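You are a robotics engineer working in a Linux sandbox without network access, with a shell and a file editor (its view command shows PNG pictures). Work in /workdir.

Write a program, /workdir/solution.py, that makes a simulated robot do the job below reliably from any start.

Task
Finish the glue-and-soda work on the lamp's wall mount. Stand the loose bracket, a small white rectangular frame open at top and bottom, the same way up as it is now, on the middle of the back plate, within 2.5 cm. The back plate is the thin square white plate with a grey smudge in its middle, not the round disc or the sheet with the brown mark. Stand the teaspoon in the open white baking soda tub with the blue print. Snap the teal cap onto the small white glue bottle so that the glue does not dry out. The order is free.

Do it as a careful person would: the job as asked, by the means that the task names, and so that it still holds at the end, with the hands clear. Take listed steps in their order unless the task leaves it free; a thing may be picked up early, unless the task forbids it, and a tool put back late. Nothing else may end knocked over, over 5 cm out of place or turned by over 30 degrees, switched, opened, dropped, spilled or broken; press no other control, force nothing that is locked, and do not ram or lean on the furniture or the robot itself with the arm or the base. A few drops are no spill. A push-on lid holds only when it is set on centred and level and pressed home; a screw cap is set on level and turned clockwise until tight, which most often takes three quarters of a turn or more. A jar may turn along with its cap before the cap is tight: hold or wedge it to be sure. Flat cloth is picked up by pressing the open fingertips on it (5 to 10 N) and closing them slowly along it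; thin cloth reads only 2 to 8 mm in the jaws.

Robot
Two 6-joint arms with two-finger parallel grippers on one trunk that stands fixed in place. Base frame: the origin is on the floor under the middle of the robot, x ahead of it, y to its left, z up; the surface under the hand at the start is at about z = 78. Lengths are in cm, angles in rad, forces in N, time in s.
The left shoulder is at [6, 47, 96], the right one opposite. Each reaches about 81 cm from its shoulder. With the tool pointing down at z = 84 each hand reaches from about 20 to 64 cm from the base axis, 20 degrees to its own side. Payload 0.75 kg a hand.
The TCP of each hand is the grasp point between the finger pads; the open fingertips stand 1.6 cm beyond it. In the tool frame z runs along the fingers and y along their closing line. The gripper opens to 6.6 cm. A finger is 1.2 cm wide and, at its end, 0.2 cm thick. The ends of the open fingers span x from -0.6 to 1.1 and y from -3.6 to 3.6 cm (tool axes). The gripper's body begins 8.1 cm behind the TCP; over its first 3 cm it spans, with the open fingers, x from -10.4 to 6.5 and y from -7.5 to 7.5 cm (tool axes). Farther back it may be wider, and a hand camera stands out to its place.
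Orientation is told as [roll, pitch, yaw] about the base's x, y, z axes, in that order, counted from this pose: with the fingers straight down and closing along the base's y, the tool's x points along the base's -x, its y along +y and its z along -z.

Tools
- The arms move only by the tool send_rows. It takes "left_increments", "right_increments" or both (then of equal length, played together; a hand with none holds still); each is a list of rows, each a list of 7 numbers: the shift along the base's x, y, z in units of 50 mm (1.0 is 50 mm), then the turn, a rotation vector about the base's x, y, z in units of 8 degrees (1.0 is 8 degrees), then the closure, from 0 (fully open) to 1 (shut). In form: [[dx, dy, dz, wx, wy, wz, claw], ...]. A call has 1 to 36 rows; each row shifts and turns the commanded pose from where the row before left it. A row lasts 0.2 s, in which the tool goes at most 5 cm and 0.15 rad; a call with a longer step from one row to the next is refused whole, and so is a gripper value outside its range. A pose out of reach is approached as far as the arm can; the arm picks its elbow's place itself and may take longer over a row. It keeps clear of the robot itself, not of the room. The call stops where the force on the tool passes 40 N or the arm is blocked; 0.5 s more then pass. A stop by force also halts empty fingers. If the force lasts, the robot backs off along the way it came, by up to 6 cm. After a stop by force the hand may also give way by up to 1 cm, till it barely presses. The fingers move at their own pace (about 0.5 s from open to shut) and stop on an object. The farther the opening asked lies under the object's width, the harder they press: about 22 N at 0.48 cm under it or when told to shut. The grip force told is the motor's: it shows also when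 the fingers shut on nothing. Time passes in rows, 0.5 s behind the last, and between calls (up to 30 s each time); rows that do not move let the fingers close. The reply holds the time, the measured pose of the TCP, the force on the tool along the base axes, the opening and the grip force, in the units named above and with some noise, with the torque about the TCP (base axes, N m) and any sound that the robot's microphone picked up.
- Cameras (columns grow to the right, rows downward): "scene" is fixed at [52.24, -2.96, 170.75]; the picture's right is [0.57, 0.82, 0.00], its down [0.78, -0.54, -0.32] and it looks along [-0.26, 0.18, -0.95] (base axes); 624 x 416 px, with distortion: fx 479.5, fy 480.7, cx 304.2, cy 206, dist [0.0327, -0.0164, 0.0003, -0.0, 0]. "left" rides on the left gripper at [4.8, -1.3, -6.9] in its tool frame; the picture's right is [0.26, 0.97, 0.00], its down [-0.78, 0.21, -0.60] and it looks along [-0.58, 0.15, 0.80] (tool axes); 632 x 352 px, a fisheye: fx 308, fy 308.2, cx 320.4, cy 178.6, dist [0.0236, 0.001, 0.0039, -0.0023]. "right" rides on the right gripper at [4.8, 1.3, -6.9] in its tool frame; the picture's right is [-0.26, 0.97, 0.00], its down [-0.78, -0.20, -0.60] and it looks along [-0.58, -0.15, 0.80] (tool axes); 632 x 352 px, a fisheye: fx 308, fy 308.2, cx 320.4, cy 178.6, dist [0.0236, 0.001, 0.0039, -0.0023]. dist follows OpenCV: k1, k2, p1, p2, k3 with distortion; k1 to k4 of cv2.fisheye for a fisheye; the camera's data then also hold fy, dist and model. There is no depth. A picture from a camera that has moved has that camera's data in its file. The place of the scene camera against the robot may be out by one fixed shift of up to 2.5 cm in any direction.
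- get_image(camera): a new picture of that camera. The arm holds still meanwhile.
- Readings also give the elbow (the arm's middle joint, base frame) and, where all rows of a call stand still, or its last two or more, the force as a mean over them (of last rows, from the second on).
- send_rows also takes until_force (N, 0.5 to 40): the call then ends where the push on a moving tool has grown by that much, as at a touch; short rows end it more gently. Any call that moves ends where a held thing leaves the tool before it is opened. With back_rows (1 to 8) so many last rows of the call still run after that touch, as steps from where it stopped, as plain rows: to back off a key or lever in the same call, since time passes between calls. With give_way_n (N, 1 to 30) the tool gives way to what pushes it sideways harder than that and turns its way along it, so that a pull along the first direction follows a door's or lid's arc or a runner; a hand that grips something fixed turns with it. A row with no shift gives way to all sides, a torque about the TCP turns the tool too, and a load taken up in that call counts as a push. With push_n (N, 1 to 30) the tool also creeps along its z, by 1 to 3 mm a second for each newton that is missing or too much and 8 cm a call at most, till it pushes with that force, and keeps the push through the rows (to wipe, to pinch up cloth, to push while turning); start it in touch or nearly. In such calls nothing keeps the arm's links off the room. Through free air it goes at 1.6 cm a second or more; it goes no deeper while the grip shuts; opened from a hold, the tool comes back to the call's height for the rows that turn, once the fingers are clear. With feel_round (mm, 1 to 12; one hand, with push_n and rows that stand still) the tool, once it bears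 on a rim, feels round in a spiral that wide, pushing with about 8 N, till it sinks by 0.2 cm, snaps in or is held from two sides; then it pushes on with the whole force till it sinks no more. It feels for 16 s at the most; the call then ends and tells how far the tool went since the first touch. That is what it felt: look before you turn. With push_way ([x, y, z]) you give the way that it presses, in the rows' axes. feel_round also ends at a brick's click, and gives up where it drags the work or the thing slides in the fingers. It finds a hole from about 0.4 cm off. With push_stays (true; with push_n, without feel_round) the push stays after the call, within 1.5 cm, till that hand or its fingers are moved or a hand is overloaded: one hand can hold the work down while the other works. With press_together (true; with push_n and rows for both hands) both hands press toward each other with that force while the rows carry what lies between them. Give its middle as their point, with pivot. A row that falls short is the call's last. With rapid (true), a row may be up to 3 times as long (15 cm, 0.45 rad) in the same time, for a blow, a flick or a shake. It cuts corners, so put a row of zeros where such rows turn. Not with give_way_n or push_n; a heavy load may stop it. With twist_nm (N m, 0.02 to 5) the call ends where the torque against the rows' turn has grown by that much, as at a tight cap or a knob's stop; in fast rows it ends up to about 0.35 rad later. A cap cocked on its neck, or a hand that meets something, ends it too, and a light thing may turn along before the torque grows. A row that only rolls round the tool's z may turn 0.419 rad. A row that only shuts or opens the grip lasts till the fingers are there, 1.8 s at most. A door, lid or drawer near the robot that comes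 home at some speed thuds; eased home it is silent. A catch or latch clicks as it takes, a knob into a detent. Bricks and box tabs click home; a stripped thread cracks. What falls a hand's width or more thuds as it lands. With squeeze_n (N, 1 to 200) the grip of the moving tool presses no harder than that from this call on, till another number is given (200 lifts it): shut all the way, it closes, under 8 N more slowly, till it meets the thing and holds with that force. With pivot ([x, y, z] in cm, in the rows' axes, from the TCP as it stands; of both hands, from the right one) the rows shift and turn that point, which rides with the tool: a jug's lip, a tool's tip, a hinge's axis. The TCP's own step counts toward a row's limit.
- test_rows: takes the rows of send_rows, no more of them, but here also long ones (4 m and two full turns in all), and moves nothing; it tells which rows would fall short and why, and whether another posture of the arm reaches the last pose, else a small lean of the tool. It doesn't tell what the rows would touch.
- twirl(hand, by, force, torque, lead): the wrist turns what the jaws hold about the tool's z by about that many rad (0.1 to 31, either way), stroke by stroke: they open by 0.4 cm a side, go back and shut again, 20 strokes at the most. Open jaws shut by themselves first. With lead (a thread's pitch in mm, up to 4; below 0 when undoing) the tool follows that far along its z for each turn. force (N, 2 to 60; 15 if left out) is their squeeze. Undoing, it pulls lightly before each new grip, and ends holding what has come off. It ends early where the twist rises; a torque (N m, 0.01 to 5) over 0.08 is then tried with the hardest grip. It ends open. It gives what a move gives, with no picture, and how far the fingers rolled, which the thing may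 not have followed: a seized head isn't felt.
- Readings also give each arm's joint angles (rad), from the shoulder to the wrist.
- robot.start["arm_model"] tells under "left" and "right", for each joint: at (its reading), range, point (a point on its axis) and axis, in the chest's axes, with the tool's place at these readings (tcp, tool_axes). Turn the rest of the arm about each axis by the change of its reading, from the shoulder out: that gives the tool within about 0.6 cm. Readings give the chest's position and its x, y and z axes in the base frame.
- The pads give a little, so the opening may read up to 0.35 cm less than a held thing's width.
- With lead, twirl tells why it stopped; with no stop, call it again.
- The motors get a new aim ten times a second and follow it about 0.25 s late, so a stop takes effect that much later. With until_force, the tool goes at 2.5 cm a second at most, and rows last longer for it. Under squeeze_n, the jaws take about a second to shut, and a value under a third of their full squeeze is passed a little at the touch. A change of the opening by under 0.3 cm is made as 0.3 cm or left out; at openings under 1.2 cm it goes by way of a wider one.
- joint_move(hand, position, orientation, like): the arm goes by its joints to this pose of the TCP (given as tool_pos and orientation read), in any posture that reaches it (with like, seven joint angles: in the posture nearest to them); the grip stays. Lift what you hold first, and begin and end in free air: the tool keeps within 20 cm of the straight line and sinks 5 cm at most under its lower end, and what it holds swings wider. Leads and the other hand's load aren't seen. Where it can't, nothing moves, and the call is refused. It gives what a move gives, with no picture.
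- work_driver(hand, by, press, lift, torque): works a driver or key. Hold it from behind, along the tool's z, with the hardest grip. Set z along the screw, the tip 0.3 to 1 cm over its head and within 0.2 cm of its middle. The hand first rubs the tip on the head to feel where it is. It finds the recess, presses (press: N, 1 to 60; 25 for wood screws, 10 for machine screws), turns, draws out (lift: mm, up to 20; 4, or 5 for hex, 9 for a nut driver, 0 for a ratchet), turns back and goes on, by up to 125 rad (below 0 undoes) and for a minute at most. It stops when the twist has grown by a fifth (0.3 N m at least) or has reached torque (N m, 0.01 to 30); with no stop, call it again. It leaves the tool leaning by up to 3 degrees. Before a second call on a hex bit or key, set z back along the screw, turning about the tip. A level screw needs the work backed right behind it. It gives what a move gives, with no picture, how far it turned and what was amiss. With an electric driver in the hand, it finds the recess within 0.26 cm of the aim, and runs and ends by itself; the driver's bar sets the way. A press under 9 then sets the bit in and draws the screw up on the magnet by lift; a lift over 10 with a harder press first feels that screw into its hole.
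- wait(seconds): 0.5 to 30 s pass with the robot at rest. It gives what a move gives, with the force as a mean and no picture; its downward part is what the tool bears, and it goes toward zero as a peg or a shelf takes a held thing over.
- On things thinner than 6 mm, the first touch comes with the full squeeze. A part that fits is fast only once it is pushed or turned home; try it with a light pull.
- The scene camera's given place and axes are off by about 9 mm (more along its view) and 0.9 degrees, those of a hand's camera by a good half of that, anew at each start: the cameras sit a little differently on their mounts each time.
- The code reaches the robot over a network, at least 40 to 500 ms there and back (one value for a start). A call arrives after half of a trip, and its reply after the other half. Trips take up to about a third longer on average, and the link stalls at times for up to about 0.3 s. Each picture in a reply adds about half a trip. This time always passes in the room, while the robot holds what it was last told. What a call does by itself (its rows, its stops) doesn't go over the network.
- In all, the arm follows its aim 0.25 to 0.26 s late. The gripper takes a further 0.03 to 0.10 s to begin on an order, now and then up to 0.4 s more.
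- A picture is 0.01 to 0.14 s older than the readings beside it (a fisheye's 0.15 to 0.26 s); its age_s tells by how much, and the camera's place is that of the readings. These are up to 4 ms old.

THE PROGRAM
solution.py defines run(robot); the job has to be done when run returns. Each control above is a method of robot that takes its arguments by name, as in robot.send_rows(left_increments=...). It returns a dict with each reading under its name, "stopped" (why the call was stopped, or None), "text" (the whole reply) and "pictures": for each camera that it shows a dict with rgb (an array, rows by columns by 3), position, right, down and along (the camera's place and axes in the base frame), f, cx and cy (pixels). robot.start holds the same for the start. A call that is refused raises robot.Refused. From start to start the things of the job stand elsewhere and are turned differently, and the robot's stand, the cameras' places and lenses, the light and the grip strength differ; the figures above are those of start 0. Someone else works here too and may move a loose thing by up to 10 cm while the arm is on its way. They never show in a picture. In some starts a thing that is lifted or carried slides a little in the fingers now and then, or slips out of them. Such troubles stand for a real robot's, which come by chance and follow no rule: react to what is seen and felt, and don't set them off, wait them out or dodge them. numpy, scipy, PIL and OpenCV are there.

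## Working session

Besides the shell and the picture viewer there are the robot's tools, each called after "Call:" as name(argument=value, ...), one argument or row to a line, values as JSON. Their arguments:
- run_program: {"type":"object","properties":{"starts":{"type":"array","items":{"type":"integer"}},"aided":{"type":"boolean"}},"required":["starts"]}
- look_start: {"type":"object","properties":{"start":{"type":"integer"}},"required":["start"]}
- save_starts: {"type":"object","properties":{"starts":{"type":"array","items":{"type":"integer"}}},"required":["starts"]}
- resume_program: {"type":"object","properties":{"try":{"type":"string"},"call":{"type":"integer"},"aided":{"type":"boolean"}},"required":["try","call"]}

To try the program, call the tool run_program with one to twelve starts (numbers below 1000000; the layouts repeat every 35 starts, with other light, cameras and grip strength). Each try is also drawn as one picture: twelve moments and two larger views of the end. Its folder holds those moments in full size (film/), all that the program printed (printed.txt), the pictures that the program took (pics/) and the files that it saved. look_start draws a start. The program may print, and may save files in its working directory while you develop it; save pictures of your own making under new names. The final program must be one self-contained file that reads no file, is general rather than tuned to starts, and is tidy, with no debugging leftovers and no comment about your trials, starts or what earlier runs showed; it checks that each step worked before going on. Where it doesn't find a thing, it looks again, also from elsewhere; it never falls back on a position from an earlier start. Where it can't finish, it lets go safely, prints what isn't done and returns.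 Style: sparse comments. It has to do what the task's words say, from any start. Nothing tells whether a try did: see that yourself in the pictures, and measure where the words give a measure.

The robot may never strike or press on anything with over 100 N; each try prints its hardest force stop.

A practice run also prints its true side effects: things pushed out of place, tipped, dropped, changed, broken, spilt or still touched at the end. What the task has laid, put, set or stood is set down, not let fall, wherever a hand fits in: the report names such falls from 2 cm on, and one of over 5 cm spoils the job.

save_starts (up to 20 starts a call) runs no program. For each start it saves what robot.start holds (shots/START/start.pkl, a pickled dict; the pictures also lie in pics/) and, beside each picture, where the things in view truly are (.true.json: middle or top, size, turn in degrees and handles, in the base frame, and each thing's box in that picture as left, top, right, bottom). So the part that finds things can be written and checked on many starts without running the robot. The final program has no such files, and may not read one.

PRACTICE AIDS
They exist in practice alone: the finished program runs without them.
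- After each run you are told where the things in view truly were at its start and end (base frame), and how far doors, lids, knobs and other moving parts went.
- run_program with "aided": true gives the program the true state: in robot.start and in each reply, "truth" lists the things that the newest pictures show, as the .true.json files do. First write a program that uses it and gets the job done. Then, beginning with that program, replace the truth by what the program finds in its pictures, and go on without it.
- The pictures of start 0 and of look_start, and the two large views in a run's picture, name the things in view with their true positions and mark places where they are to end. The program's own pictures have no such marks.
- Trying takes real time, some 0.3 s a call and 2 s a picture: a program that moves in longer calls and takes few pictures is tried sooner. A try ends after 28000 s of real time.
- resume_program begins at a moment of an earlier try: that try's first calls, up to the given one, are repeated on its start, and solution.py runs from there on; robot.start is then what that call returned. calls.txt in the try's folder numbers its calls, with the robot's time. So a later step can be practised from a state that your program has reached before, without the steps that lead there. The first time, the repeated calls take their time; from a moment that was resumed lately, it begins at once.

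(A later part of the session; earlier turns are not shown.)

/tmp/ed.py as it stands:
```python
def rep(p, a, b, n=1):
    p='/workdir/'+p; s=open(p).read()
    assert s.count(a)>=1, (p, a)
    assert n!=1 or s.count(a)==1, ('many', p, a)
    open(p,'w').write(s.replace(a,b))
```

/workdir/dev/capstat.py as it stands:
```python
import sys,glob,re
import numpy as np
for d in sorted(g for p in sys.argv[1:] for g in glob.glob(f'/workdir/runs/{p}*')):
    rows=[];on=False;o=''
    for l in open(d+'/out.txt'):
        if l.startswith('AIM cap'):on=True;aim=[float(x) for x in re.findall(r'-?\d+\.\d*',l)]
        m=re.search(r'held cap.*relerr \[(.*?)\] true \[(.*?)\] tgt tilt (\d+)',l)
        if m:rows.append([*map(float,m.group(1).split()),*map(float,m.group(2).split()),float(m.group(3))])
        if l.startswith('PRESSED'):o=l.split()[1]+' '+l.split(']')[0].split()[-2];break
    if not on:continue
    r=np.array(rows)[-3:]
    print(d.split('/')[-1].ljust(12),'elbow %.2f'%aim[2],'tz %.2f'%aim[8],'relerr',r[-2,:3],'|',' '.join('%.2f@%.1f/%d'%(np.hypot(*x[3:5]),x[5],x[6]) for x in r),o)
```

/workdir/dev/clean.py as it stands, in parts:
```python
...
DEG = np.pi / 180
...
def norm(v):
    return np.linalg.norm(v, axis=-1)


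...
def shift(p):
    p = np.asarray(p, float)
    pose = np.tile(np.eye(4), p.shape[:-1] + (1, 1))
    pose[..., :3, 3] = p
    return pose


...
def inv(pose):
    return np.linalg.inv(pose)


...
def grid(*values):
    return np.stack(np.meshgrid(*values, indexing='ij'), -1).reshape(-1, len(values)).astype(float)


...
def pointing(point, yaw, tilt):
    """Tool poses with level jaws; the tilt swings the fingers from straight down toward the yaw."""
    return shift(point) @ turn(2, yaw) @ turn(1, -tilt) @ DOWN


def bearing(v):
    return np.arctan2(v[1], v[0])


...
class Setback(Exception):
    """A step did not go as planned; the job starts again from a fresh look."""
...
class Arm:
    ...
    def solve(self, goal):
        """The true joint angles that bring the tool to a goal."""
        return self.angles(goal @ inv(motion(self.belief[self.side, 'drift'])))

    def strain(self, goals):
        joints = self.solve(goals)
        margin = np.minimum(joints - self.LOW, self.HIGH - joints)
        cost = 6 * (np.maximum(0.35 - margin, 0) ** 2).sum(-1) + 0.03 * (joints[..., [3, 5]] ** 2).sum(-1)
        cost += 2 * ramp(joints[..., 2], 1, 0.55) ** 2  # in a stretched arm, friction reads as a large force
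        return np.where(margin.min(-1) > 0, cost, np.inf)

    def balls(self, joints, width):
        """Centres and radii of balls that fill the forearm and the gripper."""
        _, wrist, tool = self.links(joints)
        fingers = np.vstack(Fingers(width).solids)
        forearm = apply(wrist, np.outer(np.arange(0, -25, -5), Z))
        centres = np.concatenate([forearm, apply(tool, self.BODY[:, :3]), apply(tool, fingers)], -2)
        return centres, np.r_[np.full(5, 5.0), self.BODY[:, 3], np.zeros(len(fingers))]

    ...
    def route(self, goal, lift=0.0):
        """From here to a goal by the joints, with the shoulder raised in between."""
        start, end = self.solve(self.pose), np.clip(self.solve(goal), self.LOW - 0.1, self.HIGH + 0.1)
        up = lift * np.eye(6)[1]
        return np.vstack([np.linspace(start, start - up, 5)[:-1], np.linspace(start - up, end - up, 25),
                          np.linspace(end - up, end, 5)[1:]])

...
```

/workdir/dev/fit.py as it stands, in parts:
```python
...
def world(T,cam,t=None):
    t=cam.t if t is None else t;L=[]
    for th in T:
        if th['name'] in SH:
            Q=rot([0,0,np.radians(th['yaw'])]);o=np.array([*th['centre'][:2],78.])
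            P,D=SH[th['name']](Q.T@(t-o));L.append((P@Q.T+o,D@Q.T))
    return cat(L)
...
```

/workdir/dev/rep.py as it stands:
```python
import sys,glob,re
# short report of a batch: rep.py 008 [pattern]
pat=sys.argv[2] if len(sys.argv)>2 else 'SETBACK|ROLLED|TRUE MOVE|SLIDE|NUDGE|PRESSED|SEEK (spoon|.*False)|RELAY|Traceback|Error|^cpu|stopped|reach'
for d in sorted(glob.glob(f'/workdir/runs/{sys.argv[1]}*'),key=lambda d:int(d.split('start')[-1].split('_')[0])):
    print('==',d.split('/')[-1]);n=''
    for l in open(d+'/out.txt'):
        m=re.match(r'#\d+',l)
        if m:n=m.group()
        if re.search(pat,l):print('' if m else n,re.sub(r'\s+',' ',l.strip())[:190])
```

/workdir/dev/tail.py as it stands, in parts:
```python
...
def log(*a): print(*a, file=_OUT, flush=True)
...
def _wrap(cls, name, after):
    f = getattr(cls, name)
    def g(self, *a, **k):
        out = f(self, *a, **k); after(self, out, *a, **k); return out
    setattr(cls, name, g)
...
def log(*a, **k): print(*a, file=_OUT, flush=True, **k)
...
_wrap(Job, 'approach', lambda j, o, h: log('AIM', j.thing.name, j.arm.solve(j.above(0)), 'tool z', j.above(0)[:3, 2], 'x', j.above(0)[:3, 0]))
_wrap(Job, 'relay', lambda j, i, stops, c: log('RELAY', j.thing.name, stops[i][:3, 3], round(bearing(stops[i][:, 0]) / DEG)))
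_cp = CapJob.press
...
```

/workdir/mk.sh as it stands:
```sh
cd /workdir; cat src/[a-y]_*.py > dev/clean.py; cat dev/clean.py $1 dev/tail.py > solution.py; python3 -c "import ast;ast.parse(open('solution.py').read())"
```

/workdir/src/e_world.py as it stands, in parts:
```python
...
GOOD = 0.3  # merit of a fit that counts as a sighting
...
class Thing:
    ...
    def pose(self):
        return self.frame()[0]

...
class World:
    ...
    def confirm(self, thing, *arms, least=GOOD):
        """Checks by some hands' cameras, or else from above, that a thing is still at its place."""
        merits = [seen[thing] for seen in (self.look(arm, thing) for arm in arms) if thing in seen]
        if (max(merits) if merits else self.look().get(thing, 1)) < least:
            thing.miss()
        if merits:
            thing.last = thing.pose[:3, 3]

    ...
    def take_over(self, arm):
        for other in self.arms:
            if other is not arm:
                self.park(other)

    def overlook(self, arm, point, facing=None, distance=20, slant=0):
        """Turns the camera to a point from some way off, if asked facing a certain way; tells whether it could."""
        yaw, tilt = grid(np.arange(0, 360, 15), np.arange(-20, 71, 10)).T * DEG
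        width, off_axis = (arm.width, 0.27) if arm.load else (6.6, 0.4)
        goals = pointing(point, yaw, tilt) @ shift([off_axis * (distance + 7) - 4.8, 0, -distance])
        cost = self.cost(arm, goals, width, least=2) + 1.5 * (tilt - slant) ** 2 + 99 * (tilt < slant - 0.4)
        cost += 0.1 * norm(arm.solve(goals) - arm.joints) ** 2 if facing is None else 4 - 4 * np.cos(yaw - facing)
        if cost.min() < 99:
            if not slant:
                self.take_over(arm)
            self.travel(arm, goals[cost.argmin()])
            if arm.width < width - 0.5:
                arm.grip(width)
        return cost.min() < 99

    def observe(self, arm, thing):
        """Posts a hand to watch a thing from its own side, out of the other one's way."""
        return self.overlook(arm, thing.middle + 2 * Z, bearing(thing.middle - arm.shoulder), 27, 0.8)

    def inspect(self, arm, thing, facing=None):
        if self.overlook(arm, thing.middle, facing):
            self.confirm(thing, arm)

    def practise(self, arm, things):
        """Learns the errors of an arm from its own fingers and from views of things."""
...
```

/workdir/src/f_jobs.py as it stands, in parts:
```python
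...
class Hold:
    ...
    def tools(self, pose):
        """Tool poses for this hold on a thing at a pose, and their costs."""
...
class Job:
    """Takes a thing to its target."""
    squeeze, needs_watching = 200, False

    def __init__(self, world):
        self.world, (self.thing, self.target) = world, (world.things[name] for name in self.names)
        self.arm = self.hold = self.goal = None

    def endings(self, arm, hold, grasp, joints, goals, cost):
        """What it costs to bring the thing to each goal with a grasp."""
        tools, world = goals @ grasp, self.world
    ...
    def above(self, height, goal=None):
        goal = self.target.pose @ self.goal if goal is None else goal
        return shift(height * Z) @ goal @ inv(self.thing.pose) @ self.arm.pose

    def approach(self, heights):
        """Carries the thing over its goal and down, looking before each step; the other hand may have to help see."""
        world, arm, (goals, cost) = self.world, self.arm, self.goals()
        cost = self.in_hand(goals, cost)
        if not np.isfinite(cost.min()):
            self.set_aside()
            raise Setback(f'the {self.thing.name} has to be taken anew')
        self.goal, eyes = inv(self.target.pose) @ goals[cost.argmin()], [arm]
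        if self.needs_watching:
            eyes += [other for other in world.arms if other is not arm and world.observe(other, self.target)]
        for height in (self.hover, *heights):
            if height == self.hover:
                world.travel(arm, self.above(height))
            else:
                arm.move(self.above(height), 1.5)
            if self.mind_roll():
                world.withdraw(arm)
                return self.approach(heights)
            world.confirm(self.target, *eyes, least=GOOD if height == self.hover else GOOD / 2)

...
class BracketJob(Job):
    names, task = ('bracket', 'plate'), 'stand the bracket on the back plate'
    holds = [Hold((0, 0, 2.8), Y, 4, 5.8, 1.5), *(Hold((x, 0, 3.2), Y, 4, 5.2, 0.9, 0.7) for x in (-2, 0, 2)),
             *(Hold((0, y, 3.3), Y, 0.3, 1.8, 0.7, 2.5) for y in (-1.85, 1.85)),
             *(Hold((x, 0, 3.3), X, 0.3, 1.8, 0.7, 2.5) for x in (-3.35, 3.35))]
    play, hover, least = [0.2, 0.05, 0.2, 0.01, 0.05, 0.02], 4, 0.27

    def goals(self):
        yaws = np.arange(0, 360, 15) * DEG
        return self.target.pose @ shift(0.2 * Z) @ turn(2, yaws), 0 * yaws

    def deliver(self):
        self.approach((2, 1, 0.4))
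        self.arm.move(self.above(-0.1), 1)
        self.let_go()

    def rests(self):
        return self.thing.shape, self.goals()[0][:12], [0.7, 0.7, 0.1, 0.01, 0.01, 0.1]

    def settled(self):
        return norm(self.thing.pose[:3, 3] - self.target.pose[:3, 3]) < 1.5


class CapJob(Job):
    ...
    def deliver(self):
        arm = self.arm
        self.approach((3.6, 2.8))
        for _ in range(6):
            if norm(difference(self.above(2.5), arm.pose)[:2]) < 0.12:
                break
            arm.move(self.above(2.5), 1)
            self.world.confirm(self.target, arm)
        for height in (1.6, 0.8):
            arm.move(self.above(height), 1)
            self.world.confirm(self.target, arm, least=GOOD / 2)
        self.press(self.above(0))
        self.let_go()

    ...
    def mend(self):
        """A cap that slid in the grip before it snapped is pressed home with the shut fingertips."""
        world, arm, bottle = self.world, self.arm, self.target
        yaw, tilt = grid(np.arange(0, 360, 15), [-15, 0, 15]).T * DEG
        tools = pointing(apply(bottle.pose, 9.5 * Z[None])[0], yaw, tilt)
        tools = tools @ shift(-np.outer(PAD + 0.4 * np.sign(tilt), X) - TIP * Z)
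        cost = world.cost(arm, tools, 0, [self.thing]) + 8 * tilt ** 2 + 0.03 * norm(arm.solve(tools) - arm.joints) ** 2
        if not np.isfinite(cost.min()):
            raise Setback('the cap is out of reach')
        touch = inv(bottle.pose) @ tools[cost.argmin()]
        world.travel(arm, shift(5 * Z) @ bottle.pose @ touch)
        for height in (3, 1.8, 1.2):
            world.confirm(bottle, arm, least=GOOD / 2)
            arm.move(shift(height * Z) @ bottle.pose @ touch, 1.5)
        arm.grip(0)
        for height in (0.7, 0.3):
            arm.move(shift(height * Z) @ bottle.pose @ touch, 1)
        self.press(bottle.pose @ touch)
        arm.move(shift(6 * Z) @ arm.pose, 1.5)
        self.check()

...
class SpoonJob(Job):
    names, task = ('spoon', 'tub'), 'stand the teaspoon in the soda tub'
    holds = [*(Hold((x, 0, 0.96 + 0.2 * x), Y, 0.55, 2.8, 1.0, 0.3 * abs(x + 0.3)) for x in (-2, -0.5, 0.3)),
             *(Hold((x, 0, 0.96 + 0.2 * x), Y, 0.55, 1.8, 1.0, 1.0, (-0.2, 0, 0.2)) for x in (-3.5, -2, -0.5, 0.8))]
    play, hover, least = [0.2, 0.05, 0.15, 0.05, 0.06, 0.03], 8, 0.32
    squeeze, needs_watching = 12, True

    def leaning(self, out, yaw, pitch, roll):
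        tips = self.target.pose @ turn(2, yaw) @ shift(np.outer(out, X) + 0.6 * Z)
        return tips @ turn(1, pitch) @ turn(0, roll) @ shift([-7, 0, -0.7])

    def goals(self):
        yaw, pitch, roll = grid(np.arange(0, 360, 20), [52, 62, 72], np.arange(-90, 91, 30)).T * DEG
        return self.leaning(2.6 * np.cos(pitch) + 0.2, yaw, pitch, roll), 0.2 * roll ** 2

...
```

```bash
cd /workdir && python3 - <<'E'
import sys; sys.path.insert(0,'/tmp')
from ed import rep
rep('src/e_world.py','''    def overlook(self, arm, point, facing=None, distance=20, slant=0):
        """Turns the camera to a point from some way off, if asked facing a certain way; tells whether it could."""
        yaw, tilt = grid(np.arange(0, 360, 15), np.arange(-20, 71, 10)).T * DEG
        width, off_axis = (arm.width, 0.27) if arm.load else (6.6, 0.4)
        goals = pointing(point, yaw, tilt) @ shift([off_axis * (distance + 7) - 4.8, 0, -distance])
        cost = self.cost(arm, goals, width, least=2) + 1.5 * (tilt - slant) ** 2 + 99 * (tilt < slant - 0.4)
        cost += 0.1 * norm(arm.solve(goals) - arm.joints) ** 2 if facing is None else 4 - 4 * np.cos(yaw - facing)
        if cost.min() < 99:
            if not slant:
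                self.take_over(arm)
''','''    def overlook(self, arm, point, facing=None, distance=20, busy=None):
        """Turns the camera to a point, from the side if the other arm is busy there; tells whether it could."""
        yaw, tilt = grid(np.arange(0, 360, 15), np.arange(-20, 71, 10)).T * DEG
        width, off_axis, slant = *((arm.width, 0.27) if arm.load else (6.6, 0.4)), 0 if busy is None else 0.9
        goals = pointing(point, yaw, tilt) @ shift([off_axis * (distance + 7) - 4.8, 0, -distance])
        cost = self.cost(arm, goals, width, least=2) + 1.5 * (tilt - slant) ** 2 + 99 * (tilt < slant - 0.5)
        cost += 0.1 * norm(arm.solve(goals) - arm.joints) ** 2 if facing is None else 4 - 4 * np.cos(yaw - facing)
        if slant:
            centres, radii = arm.balls(arm.solve(goals), width)
            cost += 99 * ((cKDTree(busy).query(centres)[0] - radii).min(1) < 7)
        if cost.min() < 99:
            if not slant:
                self.take_over(arm)
''')
rep('src/e_world.py','''    def observe(self, arm, thing):
        """Posts a hand to watch a thing from its own side, out of the other one's way."""
        return self.overlook(arm, thing.middle + 2 * Z, bearing(thing.middle - arm.shoulder), 27, 0.8)
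''','''    def observe(self, arm, thing, worker, goal):
        """Posts a hand to watch a thing from its own side, clear of the worker's way to a goal."""
        busy = np.vstack(worker.balls(worker.route(goal), worker.width)[0])
        return any(self.overlook(arm, thing.middle + 2 * Z, bearing(thing.middle - arm.shoulder), distance, busy)
                   for distance in (23, 29))
''')
rep('src/f_jobs.py','''        self.goal, eyes = inv(self.target.pose) @ goals[cost.argmin()], [arm]
        if self.needs_watching:
            eyes += [other for other in world.arms if other is not arm and world.observe(other, self.target)]
''','''        self.goal, self.eyes = inv(self.target.pose) @ goals[cost.argmin()], [arm]
        for other in world.arms:
            if self.needs_watching and other is not arm and world.observe(other, self.target, arm, self.above(self.hover)):
                self.eyes.append(other)
''')
rep('src/f_jobs.py',"world.confirm(self.target, *eyes, least","world.confirm(self.target, *self.eyes, least")
rep('src/f_jobs.py',"self.arm = self.hold = self.goal = None","self.arm = self.hold = self.goal = self.eyes = None")
rep('src/f_jobs.py',"squeeze, needs_watching = 200, False","squeeze, needs_watching = 200, True")
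rep('src/f_jobs.py',"    squeeze, needs_watching = 12, True\n","    squeeze = 12\n")
rep('src/f_jobs.py',"[0.2, 0.05, 0.2, 0.01, 0.05, 0.02], 4, 0.27\n","[0.2, 0.05, 0.2, 0.01, 0.05, 0.02], 4, 0.27\n    needs_watching = False\n")
rep('src/f_jobs.py',"            self.world.confirm(self.target, arm)\n        for height in (1.6","            self.world.confirm(self.target, *self.eyes)\n        for height in (1.6")
rep('src/f_jobs.py',"self.world.confirm(self.target, arm, least=GOOD / 2)\n        self.press","self.world.confirm(self.target, *self.eyes, least=GOOD / 2)\n        self.press")
rep('src/f_jobs.py','''        world, arm, bottle = self.world, self.arm, self.target
        yaw, tilt = grid(np.arange(0, 360, 15), [-15, 0, 15]).T * DEG
''','''        world, bottle = self.world, self.target
        yaw, tilt = grid(np.arange(0, 360, 15), np.arange(-30, 31, 15)).T * DEG
''')
rep('src/f_jobs.py','''        cost = world.cost(arm, tools, 0, [self.thing]) + 8 * tilt ** 2 + 0.03 * norm(arm.solve(tools) - arm.joints) ** 2
        if not np.isfinite(cost.min()):
            raise Setback('the cap is out of reach')
        touch = inv(bottle.pose) @ tools[cost.argmin()]
''','''        costs = {arm: world.cost(arm, tools, 0, [self.thing]) + arm.strain(shift(5 * Z) @ tools) + 8 * tilt ** 2
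                 for arm in world.arms}
        arm = self.arm = min(costs, key=lambda arm: costs[arm].min() - 0.5 * arm.practised)
        if not np.isfinite(costs[arm].min()):
            raise Setback('the cap is out of reach')
        touch = inv(bottle.pose) @ tools[costs[arm].argmin()]
        if not arm.practised:
            world.practise(arm, [bottle, bottle])
        world.inspect(arm, bottle, bearing(-(bottle.pose @ touch)[:, 0]))
''')
rep('dev/tail.py',"_wrap(Job, 'relay'","_wrap(World, 'observe', lambda w, o, a, t, *r: log('OBSERVE', t.name, a.side, o, a.pose[:3, 3], round(norm(a.pose[:3, 3] - t.middle)), a.pose[:3, 2]))\n_wrap(Job, 'relay'")
E
sh mk.sh; cat dev/x_nopress.py; cat dev/t_plan.py
```

```text
_p0 = CapJob.press
def _np(j, seat):
    if j.thing.holder: j.arm.move(j.above(0.2), 1)
    else: _p0(j, seat)
CapJob.press = _np
exec(open('/workdir/dev/lib.py').read())
class Fake:pass
for s in (map(int,sys.argv[1:]) if len(sys.argv)>1 else range(35)):
    R=Fake();R.start=pickle.load(open(f'shots/{s}/start.pkl','rb'));W=World(R);T=truth(s);o=f'{s:2d}'
    for t in W.things.values():t.put(tpose(t.name,T[NAMES[t.name]]),np.zeros(6))
    for K in (BracketJob,CapJob,SpoonJob):
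        j=K(W);t0=time.time()
        try:
          for leg in range(3):
            a,h,g=j.plan();p=j.thing.pose@g;G,c=j.goals();c=j.endings(a,h,g,a.solve(p),G,c);k=c.argmin();e=G[k]@g
            if not np.isfinite(c[k]):
                S,c=j.stops();k=j.relay(S,j.endings(a,h,g,a.solve(p),S,c));o+=f' | {a.side[0]} relay {S[k][:2,3]} {time.time()-t0:.0f}s';j.thing.put(S[k],np.zeros(6));continue
            see=a.sees((shift(j.hover*Z)@e)[None],apply(j.target.pose,j.target.shape.hull),h.width)[0]
            if K is SpoonJob or leg or j.holds.index(h):o+=f' | {j.thing.name[:3]} {a.side[0]} h{j.holds.index(h)}{np.arccos(-p[2,2])/DEG:3.0f}>{np.arccos(-e[2,2])/DEG:2.0f} g{min(9,W.gaps(a,a.solve(p)[None],h.opening,[j.thing])[0][0]):.1f}/{min(9,W.gaps(a,a.solve(e)[None],h.opening,[j.thing])[0][0]):.1f} c{c[k]:.1f} b{a.solve(p)[2]:.1f}/{a.solve(shift(j.hover*Z)@e)[2]:.1f}'+(f" {'+-'[int(g[0,0]<0)]}x p{np.arcsin(-G[k][2,0])/DEG:.0f}" if K is SpoonJob else '')
            j.thing.put(e@inv(g),np.zeros(6));break
        except Setback as x:o+=' | '+str(x)
    print(o)
```

Call:
run_program(
  starts=[32,14,34,20,22,7],
  aided=true,
)

```text
start 32: the program ran to its end; ended at 361 s after 219 calls; force stops 0; side effects: none; picture: runs/017_start32/film.png
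truly, at the start (base frame, cm): bracket box middle [31.7, 6.8, 80.0], turned -90.0 degrees; back plate middle [48.2, 27.9, 78.1], turned 109.0 degrees; teaspoon middle [48.8, -12.9, 78.7], turned 128.0 degrees; soda tub middle [53.1, 1.3, 81.5], turned -67.0 degrees; instant glue bottle middle [42.9, -3.6, 82.3], turned -16.0 degrees; glue cap middle [38.0, 5.0, 79.4], turned -90.0 degrees; pipe lamp body middle [65.8, 21.0, 83.6], turned -114.0 degrees
truly, at the end (base frame, cm): bracket box middle [48.3, 28.0, 80.2], turned -177.0 degrees; back plate middle [48.2, 27.9, 78.1], turned 109.0 degrees; teaspoon middle [53.7, 4.4, 84.0], turned -99.0 degrees; soda tub middle [53.1, 1.4, 81.5], turned -67.0 degrees; instant glue bottle middle [43.0, -3.6, 82.3], turned -16.0 degrees; marked pipe middle [62.0, 48.0, 84.8], turned -90.0 degrees; pipe cradle middle [62.0, 48.0, 79.8], turned -90.0 degrees; top disc middle [60.0, 65.0, 78.1], turned -90.0 degrees; drawing compass middle [63.2, -68.5, 78.6], turned 0.0 degrees; pencil middle [63.7, -63.5, 78.4], turned 4.0 degrees
stand the bracket on the back plate: the bracket is not where it was expected
snap the cap onto the glue bottle: the cap has not ended as it should
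done: stand the bracket on the back plate
done: snap the cap onto the glue bottle
done: stand the teaspoon in the soda tub

start 14: the program ran to its end; ended at 243 s after 163 calls; force stops 0; side effects: none; picture: runs/017_start14/film.png
truly, at the start (base frame, cm): bracket box middle [31.5, 30.6, 80.0], turned -90.0 degrees; back plate middle [43.1, 38.5, 78.1], turned -25.0 degrees; teaspoon middle [49.0, -17.5, 78.7], turned -65.0 degrees; soda tub middle [60.4, 3.6, 81.5], turned 98.0 degrees; instant glue bottle middle [35.6, 0.6, 82.3], turned -128.0 degrees; glue cap middle [33.0, 10.0, 79.4], turned -90.0 degrees; pipe lamp body middle [60.8, 26.0, 83.6], turned -114.0 degrees; marked pipe middle [57.0, 53.0, 84.8], turned -90.0 degrees; small powder cup middle [62.3, 12.8, 79.6], turned -90.0 degrees
truly, at the end (base frame, cm): bracket box middle [43.1, 38.5, 80.2], turned -100.0 degrees; back plate middle [43.1, 38.5, 78.1], turned -25.0 degrees; teaspoon middle [61.7, 6.3, 83.9], turned -121.0 degrees; soda tub middle [60.4, 3.7, 81.5], turned 98.0 degrees; instant glue bottle middle [35.6, 0.5, 82.3], turned -127.0 degrees; drawing compass middle [58.2, -63.5, 78.6], turned 0.0 degrees; pencil middle [58.7, -58.5, 78.4], turned 4.0 degrees; compass leg middle [59.6, -65.9, 78.6], turned to 12.0 degrees (shut 0.0, open 75.0); paper sheet middle [60.5, -40.0, 78.0], its own corners [[49.7, -25.3, 78.0], [50.3, -55.0, 78.0], [71.3, -54.7, 78.0], [70.7, -25.0, 78.0]], 100% lying open
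truly, parts that move: compass leg turns from 0 (shut) to 75 (open) degrees: 12 at the start, 12 to 12 on the way, 12 at the end; kitchen scale tare button slides from 0 (shut) to 2 (open) mm: -0 at the start, -0 to -0 on the way, -0 at the end; test lamp switch turns from -12 (shut) to 12 (open) degrees: -12 at the start, -12 to -12 on the way, -12 at the end
done: stand the bracket on the back plate
done: snap the cap onto the glue bottle
done: stand the teaspoon in the soda tub

start 34: the program ran to its end; ended at 250 s after 155 calls; force stops 0; side effects: none; picture: runs/017_start34/film.png
truly, at the start (base frame, cm): bracket box middle [33.5, 25.8, 80.0], turned -90.0 degrees; back plate middle [42.2, 15.1, 78.1], turned -163.0 degrees; teaspoon middle [43.8, -7.5, 78.7], turned -78.0 degrees; soda tub middle [63.8, 3.1, 81.5], turned 97.0 degrees; instant glue bottle middle [37.0, -0.7, 82.3], turned -158.0 degrees; glue cap middle [33.0, 10.0, 79.4], turned -90.0 degrees; pipe lamp body middle [60.8, 26.0, 83.6], turned -114.0 degrees; small powder cup middle [62.3, 12.8, 79.6], turned -90.0 degrees
truly, at the end (base frame, cm): bracket box middle [42.3, 15.1, 80.2], turned -148.0 degrees; back plate middle [42.2, 15.1, 78.1], turned -163.0 degrees; teaspoon middle [63.1, 0.3, 83.9], turned 79.0 degrees; soda tub middle [63.8, 3.0, 81.5], turned 97.0 degrees; instant glue bottle middle [36.9, -0.8, 82.3], turned -157.0 degrees; marked pipe middle [57.0, 53.0, 84.8], turned -90.0 degrees; pipe cradle middle [57.0, 53.0, 79.8], turned -90.0 degrees; drawing compass middle [58.2, -63.5, 78.6], turned 0.0 degrees; pencil middle [58.7, -58.5, 78.4], turned 4.0 degrees; top disc middle [55.0, 70.0, 78.1], turned -90.0 degrees; compass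 leg middle [59.6, -65.9, 78.6], turned to 12.0 degrees (shut 0.0, open 75.0); paper sheet middle [60.5, -40.0, 78.0], its own corners [[49.7, -25.3, 78.0], [50.3, -55.0, 78.0], [71.3, -54.7, 78.0], [70.7, -25.0, 78.0]], 100% lying open
truly, parts that move: compass leg turns from 0 (shut) to 75 (open) degrees: 12 at the start, 12 to 12 on the way, 12 at the end; kitchen scale tare button slides from 0 (shut) to 2 (open) mm: -0 at the start, -0 to -0 on the way, -0 at the end; test lamp switch turns from -12 (shut) to 12 (open) degrees: -12 at the start, -12 to -12 on the way, -12 at the end
done: stand the bracket on the back plate
done: snap the cap onto the glue bottle
done: stand the teaspoon in the soda tub

start 20: the program ran to its end; ended at 263 s after 166 calls; force stops 0; side effects: none; picture: runs/017_start20/film.png
truly, at the start (base frame, cm): bracket box middle [43.8, 18.7, 80.0], turned -90.0 degrees; back plate middle [38.4, 28.8, 78.1], turned -149.0 degrees; teaspoon middle [39.8, -16.6, 78.7], turned 1.0 degrees; soda tub middle [57.4, -9.0, 81.5], turned 142.0 degrees; instant glue bottle middle [26.1, 0.9, 82.3], turned -50.0 degrees; glue cap middle [33.0, 5.0, 79.4], turned -90.0 degrees; pipe lamp body middle [60.8, 21.0, 83.6], turned -114.0 degrees; marked pipe middle [57.0, 48.0, 84.8], turned -90.0 degrees; small powder cup middle [62.3, 7.8, 79.6], turned -90.0 degrees; pipe cradle middle [57.0, 48.0, 79.8], turned -90.0 degrees
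truly, at the end (base frame, cm): bracket box middle [38.4, 28.8, 80.2], turned -89.0 degrees; back plate middle [38.4, 28.8, 78.1], turned -149.0 degrees; teaspoon middle [59.1, -6.3, 84.0], turned -126.0 degrees; soda tub middle [57.4, -9.0, 81.5], turned 142.0 degrees; instant glue bottle middle [26.1, 0.9, 82.3], turned -50.0 degrees; marked pipe middle [57.0, 48.0, 84.8], turned -90.0 degrees; pipe cradle middle [57.0, 48.0, 79.8], turned -90.0 degrees; top disc middle [55.0, 65.0, 78.1], turned -90.0 degrees; pencil middle [58.7, -63.5, 78.4], turned 4.0 degrees; drawing compass middle [58.2, -68.5, 78.6], turned 0.0 degrees; paper sheet middle [60.5, -45.0, 78.0], its own corners [[49.7, -30.3, 78.0], [50.3, -60.0, 78.0], [71.3, -59.7, 78.0], [70.7, -30.0, 78.0]], 100% lying open; compass leg middle [59.6, -70.9, 78.6], turned to 12.0 degrees (shut 0.0, open 75.0)
truly, parts that move: compass leg turns from 0 (shut) to 75 (open) degrees: 12 at the start, 12 to 12 on the way, 12 at the end; kitchen scale tare button slides from 0 (shut) to 2 (open) mm: -0 at the start, -0 to -0 on the way, -0 at the end
done: stand the bracket on the back plate
done: snap the cap onto the glue bottle
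done: stand the teaspoon in the soda tub

start 22: the program ran to its end; ended at 279 s after 162 calls; force stops 0; side effects: none; picture: runs/017_start22/film.png
truly, at the start (base frame, cm): bracket box middle [29.5, 11.0, 80.0], turned -90.0 degrees; back plate middle [41.9, 29.2, 78.1], turned -135.0 degrees; teaspoon middle [36.6, -26.7, 78.7], turned -32.0 degrees; soda tub middle [57.4, -4.8, 81.5], turned -101.0 degrees; instant glue bottle middle [27.5, -18.6, 82.3], turned 78.0 degrees; glue cap middle [33.0, 5.0, 79.4], turned -90.0 degrees; pipe lamp body middle [60.8, 21.0, 83.6], turned -114.0 degrees; small powder cup middle [62.3, 7.8, 79.6], turned -90.0 degrees; paper sheet middle [60.5, -45.0, 78.0], its own corners [[49.7, -30.3, 78.0], [50.2, -60.0, 78.0], [71.2, -59.7, 78.0], [70.7, -30.0, 78.0]], 100% lying open; eraser middle [74.0, -21.0, 78.6], turned -20.0 degrees
truly, at the end (base frame, cm): bracket box middle [42.0, 29.3, 80.2], turned -120.0 degrees; back plate middle [41.9, 29.2, 78.1], turned -135.0 degrees; teaspoon middle [58.8, -2.4, 83.7], turned -118.0 degrees; soda tub middle [57.4, -4.7, 81.5], turned -101.0 degrees; instant glue bottle middle [27.5, -18.6, 82.3], turned 78.0 degrees; marked pipe middle [57.0, 48.0, 84.8], turned -90.0 degrees; glue cap middle [27.5, -18.6, 86.0], turned -95.0 degrees; pipe cradle middle [57.0, 48.0, 79.8], turned -90.0 degrees; top disc middle [55.0, 65.0, 78.1], turned -90.0 degrees; pencil middle [58.6, -63.5, 78.4], turned 4.0 degrees; drawing compass middle [58.1, -68.5, 78.6], turned 0.0 degrees; paper sheet middle [60.5, -45.0, 78.0], its own corners [[49.7, -30.3, 78.0], [50.2, -60.0, 78.0], [71.2, -59.7, 78.0], [70.7, -30.0, 78.0]], 100% lying open; compass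 leg middle [59.6, -70.9, 78.6], turned to 12.0 degrees (shut 0.0, open 75.0)
truly, parts that move: compass leg turns from 0 (shut) to 75 (open) degrees: 12 at the start, 12 to 12 on the way, 12 at the end; kitchen scale tare button slides from 0 (shut) to 2 (open) mm: -0 at the start, -0 to -0 on the way, -0 at the end
done: stand the bracket on the back plate
done: snap the cap onto the glue bottle
done: stand the teaspoon in the soda tub

start 7: the program ran to its end; ended at 692 s after 316 calls; force stops 2, the hardest at 40 N; side effects: none; picture: runs/017_start7/film.png
truly, at the start (base frame, cm): bracket box middle [45.2, 15.6, 80.0], turned -90.0 degrees; back plate middle [50.2, 25.2, 78.1], turned 25.0 degrees; teaspoon middle [37.5, -25.4, 78.7], turned -74.0 degrees; soda tub middle [52.7, -0.9, 81.5], turned 169.0 degrees; instant glue bottle middle [44.0, -11.2, 82.3], turned -163.0 degrees; glue cap middle [38.0, 10.0, 79.4], turned -90.0 degrees
truly, at the end (base frame, cm): bracket box middle [50.3, 25.2, 80.2], turned -139.0 degrees; back plate middle [50.2, 25.2, 78.1], turned 25.0 degrees; teaspoon middle [55.5, -1.2, 83.8], turned 175.0 degrees; soda tub middle [52.8, -0.9, 81.5], turned 169.0 degrees; instant glue bottle middle [44.2, -11.1, 82.3], turned -163.0 degrees; marked pipe middle [62.0, 53.0, 84.8], turned -90.0 degrees; pipe cradle middle [62.0, 53.0, 79.8], turned -90.0 degrees; drawing compass middle [63.2, -63.5, 78.6], turned 0.0 degrees; pencil middle [63.7, -58.5, 78.4], turned 4.0 degrees
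snap the cap onto the glue bottle: the left arm was stopped: stopped in row 17 (left hand): the force on the tool passed its limit at 40 N (the readings are from after the stop) (hand on the other arm); the commanded pose is now the measured one
snap the cap onto the glue bottle: the right arm was stopped: stopped in row 7 (right hand): the force on the tool passed its limit at 40 N (the readings are from after the stop) (hand on the other arm); the commanded pose is now the measured one
stand the teaspoon in the soda tub: the spoon slipped out of the fingers
stand the teaspoon in the soda tub: the spoon slipped out of the fingers
stand the teaspoon in the soda tub: the spoon is not where it was expected
stand the teaspoon in the soda tub: the spoon is not where it was expected
stand the teaspoon in the soda tub: the spoon is not where it was expected
stand the teaspoon in the soda tub: the spoon slipped out of the fingers
stand the teaspoon in the soda tub: the spoon slipped out of the fingers
stand the teaspoon in the soda tub: the spoon slipped out of the fingers
done: stand the bracket on the back plate
done: snap the cap onto the glue bottle
done: stand the teaspoon in the soda tub
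```

```bash
cd /workdir && python3 dev/capstat.py 017; python3 dev/rep.py 017 'OBSERVE cap|OBSERVE bottle|PRESSED|RELAY' | cut -c1-150; python3 dev/rep.py 017_start7 'PLAN|AIM|OBSERVE|SETBACK|TRUE MOVE|ROLLED|RELAY' | cut -c1-150
```

```text
017_start14  elbow 1.04 tz -0.98 relerr [0.   0.03 0.04] | 0.00@5.1/0 0.00@4.6/0 0.00@4.6/0 True 23
017_start20  elbow 1.14 tz -1.00 relerr [-0.01 -0.    0.01] | 0.10@5.5/0 0.10@4.5/0 0.20@4.5/0 True 16
017_start22  elbow 1.99 tz -0.97 relerr [ 0.01  0.1  -0.2 ] | 0.10@5.3/0 0.14@4.7/0 0.14@4.7/0 True 23
017_start32  elbow 0.86 tz -0.90 relerr [ 0.03  0.09 -0.12] | 0.14@5.3/0 0.10@4.3/0 0.10@4.3/0 False 17
017_start34  elbow 0.98 tz -0.97 relerr [ 0.08  0.03 -0.1 ] | 0.14@5.3/0 0.10@4.6/0 0.10@4.5/0 True 21
017_start7   elbow 1.60 tz -0.76 relerr [-0.04 -0.04 -0.27] | 0.32@5.7/0 0.14@4.6/0 0.14@4.6/0 True 10
== 017_start7
#82 OBSERVE bottle left True [33.84 6.38 96.48] 25 [ 0.31 -0.54 -0.78]
#107 PRESSED True steps 6 F [ 5 6 7 9 11 10 5] off [ 0.06 0.03 -0.26]
#255 RELAY spoon [ 41. -24. 78.] 90
== 017_start14
#66 OBSERVE bottle right True [ 24.7 -17.3 97.04] 25 [ 0.31 0.55 -0.78]
#91 PRESSED True steps 9 F [ 5 1 7 8 10 12 12 17 23 9] off [ 0.19 -0.22 0.1 ]
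== 017_start20
#67 OBSERVE bottle right True [ 19.83 -18.01 97.47] 25 [ 0.17 0.62 -0.76]
#94 PRESSED True steps 11 F [ 5 10 11 16 15 13 20 21 20 24 16 7] off [-0.01 0.1 -1.39]
== 017_start22
#74 OBSERVE bottle left True [32.68 11.3 99.71] 35 [ 0.5 -0.07 -0.86]
#97 PRESSED True steps 7 F [ 6 8 8 12 15 20 23 6] off [ 0.1 0.09 -0.24]
== 017_start32
#80 OBSERVE bottle right True [ 32.61 -21.55 97.08] 25 [ 0.31 0.56 -0.77]
#109 PRESSED False steps 13 F [ 0 1 5 11 10 10 14 13 11 12 16 17 17 4] off [ 0.2 -0.26 -0.98]
#156 PRESSED True steps 11 F [ 4 5 11 12 15 12 17 16 18 25 22 9] off [ 0.1 0.14 -0.19]
== 017_start34
#66 OBSERVE bottle right True [ 22.8 -14.35 97. ] 25 [ 0.45 0.44 -0.77]
#92 PRESSED True steps 10 F [ 6 6 10 11 9 10 16 18 22 21 12] off [ 0.16 -0.31 -0.07]
== 017_start7
#3 PLAN bracket left hold 0 [-0.63 0.91 1.15 0. 1.08 -0.63] tool z [ 0. 0. -1.] x [-1. -0. 0.]
#37 AIM bracket [-0.46 0.89 1.19 0.01 1.08 0.4 ] tool z [-0.01 0.01 -1. ] x [-0.65 0.76 0.02]
#47 PLAN cap right hold 0 [ 0.92 1.1 0.99 0.91 0.57 -1.32] tool z [ 0. 0.71 -0.71] x [-0. -0.71 -0.71]
#74 SETBACK #74 the left arm was stopped: stopped in row 17 (left hand): the force on the tool passed its limit at 40 N (the readings are from after t
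#76 SETBACK #76 the right arm was stopped: stopped in row 7 (right hand): the force on the tool passed its limit at 40 N (the readings are from after 
#82 OBSERVE bottle left True [33.84 6.38 96.48] 25 [ 0.31 -0.54 -0.78]
#91 AIM cap [ 0.59 0.62 1.6 0.94 0.55 -1.45] tool z [ 0.17 0.63 -0.76] x [-0.2 -0.73 -0.65]
#117 PLAN spoon right hold 1 [ 0.73 0.67 1.68 -0.29 0.93 2.22] tool z [ 0.07 -0.25 -0.97] x [-0.26 0.93 -0.26]
#136 OBSERVE tub left True [42.25 16.84 96. ] 25 [ 0.3 -0.55 -0.78]
#136 SETBACK #137 the spoon slipped out of the fingers
#142 PLAN spoon right hold 3 [ 0.64 0.64 1.71 0.36 0.69 -1.33] tool z [-0.03 0.26 -0.97] x [ 0.12 -0.96 -0.26]
#159 SETBACK #160 the spoon slipped out of the fingers
#164 TRUE MOVE spoon ([37.6, -21.4, 78.7], 18) -> [37.9, -21.3, 78.7] 13 hand
#164 PLAN spoon right hold 3 [ 0.63 0.66 1.69 0.37 0.73 -1.44] tool z [-0.06 0.25 -0.97] x [ 0.23 -0.94 -0.26]
#169 SETBACK #169 the spoon is not where it was expected
#171 PLAN spoon right hold 3 [ 0.63 0.66 1.69 0.37 0.73 -1.45] tool z [-0.06 0.25 -0.97] x [ 0.23 -0.94 -0.26]
#175 SETBACK #175 the spoon is not where it was expected
#177 PLAN spoon right hold 3 [ 0.63 0.66 1.69 0.37 0.73 -1.44] tool z [-0.06 0.25 -0.97] x [ 0.23 -0.94 -0.26]
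#181 SETBACK #181 the spoon is not where it was expected
#193 PLAN spoon right hold 3 [ 0.64 0.66 1.69 0.37 0.73 -1.45] tool z [-0.06 0.25 -0.97] x [ 0.24 -0.94 -0.26]
#209 SETBACK #210 the spoon slipped out of the fingers
#214 TRUE MOVE spoon ([37.9, -21.3, 78.7], 13) -> [37.5, -21.3, 78.7] 13 hand
#214 PLAN spoon right hold 3 [ 0.64 0.64 1.72 0.35 0.66 -1.23] tool z [-0.01 0.26 -0.97] x [ 0.04 -0.97 -0.26]
#231 SETBACK #232 the spoon slipped out of the fingers
#236 TRUE MOVE spoon ([37.5, -21.3, 78.7], 13) -> [37.7, -21.2, 78.7] 0 hand
#236 PLAN spoon right hold 1 [ 0.68 0.67 1.65 -0. 0.82 2.16] tool z [ 0. 0. -1.] x [-0.1 1. 0. ]
#255 RELAY spoon [ 41. -24. 78.] 90
#255 SETBACK #256 the spoon slipped out of the fingers
#260 PLAN spoon right hold 0 [ 0.69 0.64 1.71 -0. 0.79 0.81] tool z [ 0. 0. -1.] x [-0.99 0.12 0. ]
#280 OBSERVE tub left True [38.31 13.41 96.02] 25 [ 0.44 -0.45 -0.78]
#295 AIM spoon [ 1.01 1.15 0.94 -1.54 0.94 -1.15] tool z [ 0.95 -0. -0.32] x [0.32 0. 0.95]
```

View /workdir/runs/017_start7/film.png

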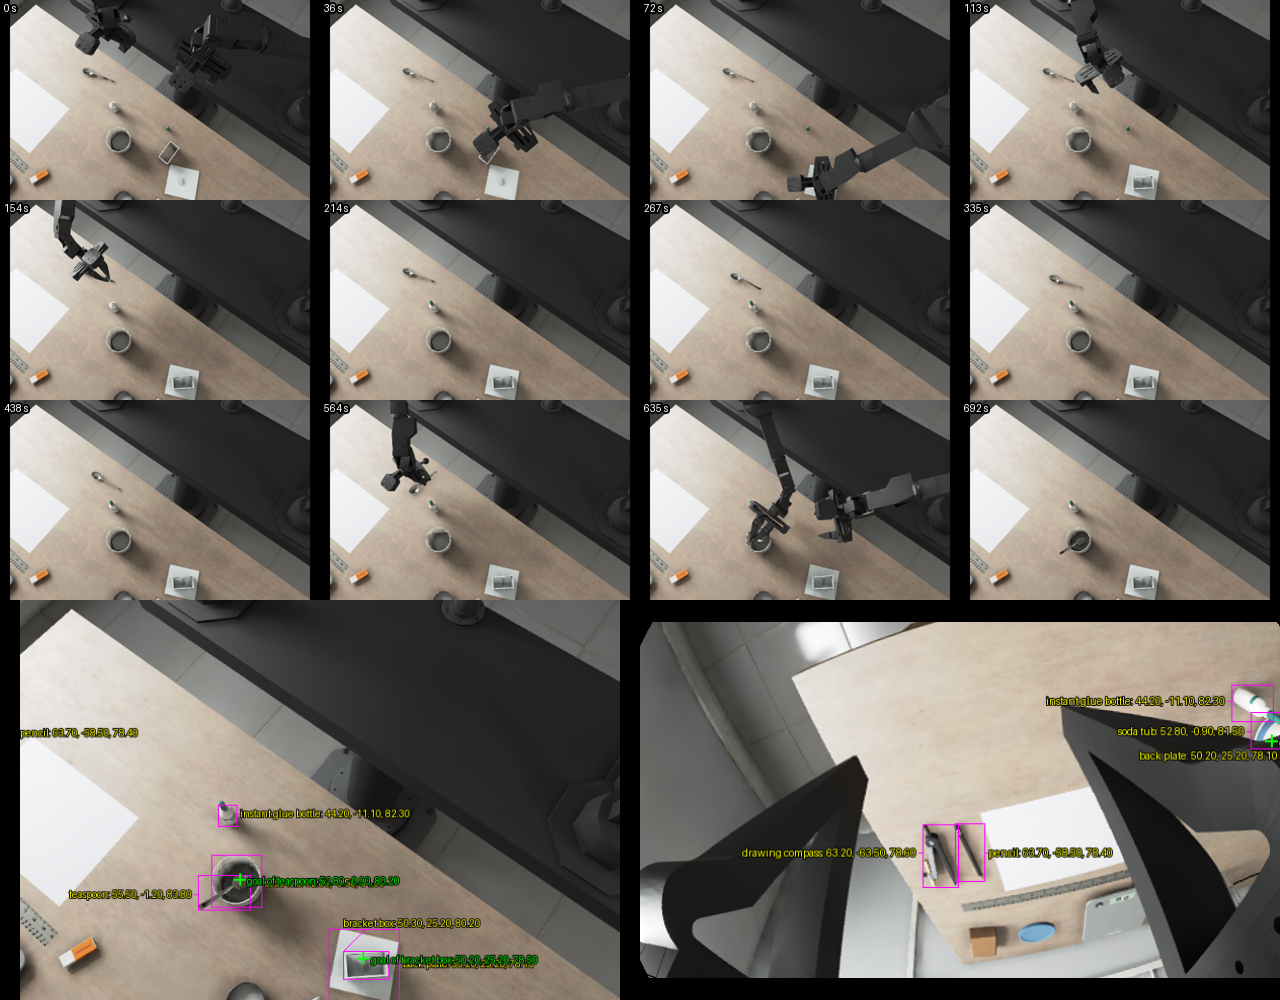

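```bash
cd /workdir && f=runs/017_start7/out.txt; sed 's/  */ /g' $f | grep -E '^#(7[1-7]) ' | cut -c1-200; echo; sed 's/  */ /g' $f | awk '/^#(13[1-7]|15[4-9]|160|20[4-9]|210|22[7-9]|23[0-2]|25[1-6]|27[5-9]|28[01]) /{p=1;print;next} /held/&&p{print} {p=0}' | cut -c1-150
```

```text
#71 r n=0 [38.15 9.8 80.62] w 1.26 F [ -7.7 -10.4 4.9] 
#72 r n=5 [38.06 9.86 82.8 ] w 1.26 F [-1.6 -2.9 -8.6] err [-0.1 0.05 -0.81] 1.0
#73 LOOK right +pla 0.58/0.4/2 +capH 0.84/0.5/2
#74 l n=24 [41.12 15.05 97.75] w 6.18 F [ 8.2 -15. 0.9] stopped in row 17 (left hand): the force on the tool passed its limit at 40 N (the readings are from after the stop) (hand on the other arm); th
#75 r n=0 [39.86 8.77 82.9 ] w 1.22 F [-3.6 -6.6 0.1] 
#76 r n=6 [39.41 7.67 83.83] w 1.22 F [ 3.1 3.9 -0.8] stopped in row 7 (right hand): the force on the tool passed its limit at 40 N (the readings are from after the stop) (hand on the other arm); the 
#77 r n=0 [39.41 7.67 83.82] w 1.22 F [1.6 3.9 1. ] 

#131 r n=1 [ 37.26 -24.94 80.25] w 2.78 F [3. 3.4 6.3] err [-0.02 -0.01 -0. ] 0.2
#132 r n=1 [ 37.32 -25.06 79.68] w 2.78 F [ 4.1 5.4 11. ] err [0. 0.02 0.01] 0.3
#133 r n=0 [ 37.12 -25.1 79.67] w 0.55 F [-4.9 0. 11.8] 
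#134 r n=5 [ 37.12 -25.08 82.39] w 0.55 F [-0.7 -0.2 -9.3] err [-0. 0.01 -0.29] 0.7
#135 LOOK right 
 held spoon est [ 37.14 -25.35 81.4 ] tilt 0.2 true [37.3, -25.4, 81.5] 14 | relerr [-0.2 0.16 -0.03] true [-15.4 -24.5 0. ] tgt tilt 0
#136 l n=14 [42.25 16.84 96. ] w 6.58 F [-10.8 8. 1. ] err [-0.35 0.27 -1.12] 1.4
#154 LOOK right +spo 0.34/0.5/3
#155 r n=2 [ 36.74 -18.14 81.49] w 1.82 F [-6. -5.6 4.7] err [ 0.04 -0.16 0.03] 0.2
#156 LOOK right +spo 0.31/0.4/1
#157 r n=1 [ 36.58 -17.85 80.65] w 1.82 F [-8.5 -7.7 4.2] err [-0.08 -0.12 0.05] 0.0
#158 r n=1 [ 36.56 -17.61 79.91] w 1.82 F [-11.2 -9.9 4.4] err [-0.06 -0.03 -0.1 ] 0.2
#159 r n=0 [ 36.61 -17.42 79.98] w 0.7 F [-4.2 -3.7 4.6] 
#204 LOOK right +spo 0.32/0.4/1
#205 r n=2 [ 36.58 -18.34 81.59] w 1.78 F [-6.5 -5.5 4.8] err [-0.01 -0.05 0.14] 0.1
#206 LOOK right +spo 0.29/0.4/1
#207 r n=1 [ 36.5 -18.15 80.58] w 1.78 F [-6.9 -5.7 4.9] err [ 0.01 -0.07 -0. ] 0.6
#208 r n=1 [ 36.39 -17.99 79.92] w 1.78 F [-8.3 -7.2 4.1] err [-0.04 -0.05 -0.09] 0.4
#209 r n=0 [ 36.42 -17.91 79.95] w 0.73 F [-4.6 -3.7 6.1] 
#227 r n=2 [ 36.56 -18.33 81.34] w 1.81 F [-11. -8.6 4. ] err [-0.24 -0.24 -0.12] 0.7
#228 LOOK right -spo 0.27/0.5/1
#229 r n=1 [ 36.82 -18. 80.6 ] w 1.81 F [-10.8 -8.9 4.7] err [ 0.06 -0.13 0. ] 0.2
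#230 r n=1 [ 36.73 -17.71 80.09] w 1.81 F [-8.8 -7.2 4.5] err [0. 0.01 0.07] 0.1
#231 r n=0 [ 36.9 -17.56 80.18] w 0.46 F [ 0.3 -2.6 7.9] 
#251 r n=1 [ 37.65 -21.03 80.25] w 2.8 F [2.4 2. 5.6] err [0.02 0.07 0.14] 0.3
#252 r n=1 [ 37.7 -21.25 79.47] w 2.8 F [3.5 2.7 5.2] err [ 0.07 -0.14 -0.03] 0.2
#253 r n=0 [ 37.37 -21.24 79.44] w 0.55 F [-6.1 -2.1 5.9] 
#254 r n=5 [ 37.63 -21.37 82.18] w 0.54 F [-1.7 -2.2 -9.6] err [ 0.26 -0.13 -0.27] 0.3
#255 LOOK right 
 held spoon est [ 37.59 -21.32 81.41] tilt 0.1 true [37.8, -21.3, 81.5] 18 | relerr [-0.2 0.19 -0.04] true [-14.9 -20.4 0. ] tgt tilt 0
#275 r n=1 [ 36.58 -22.32 79.9 ] w 2.8 F [0.8 1.7 6.3] err [ 0.02 -0.3 -0.07] 0.1
#276 r n=1 [ 36.53 -22.24 79.61] w 2.66 F [-14.1 -15.2 13.3] err [-0.04 -0.22 0.24] 0.6
#277 r n=0 [ 36.61 -21.83 79.62] w 0.62 F [-8.5 -8.1 10.5] 
#278 r n=4 [ 36.4 -21.88 82.17] w 0.62 F [ -2.5 -1.4 -10.3] err [-0.19 -0.04 -0.43] 0.7
#279 LOOK right -bot 0.14/0.3/2 +cap 0.43/0.3/4
 held spoon est [ 37.93 -22.08 81.03] tilt 0.8 true [38.1, -22.0, 81.3] 14 | relerr [-0.16 0.13 -0.22] true [-14.6 -21.1 -0.2] tgt tilt 0
#280 l n=15 [38.31 13.41 96.02] w 6.58 F [ 2.3 -1.5 6.5] err [-0.02 0.16 -1.11] 1.3
#281 r n=35 [53.71 -0.92 94.52] w 0.61 F [-3.9 -5.3 3.9] err [ 0.32 0.15 -0.62] 2.8
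```

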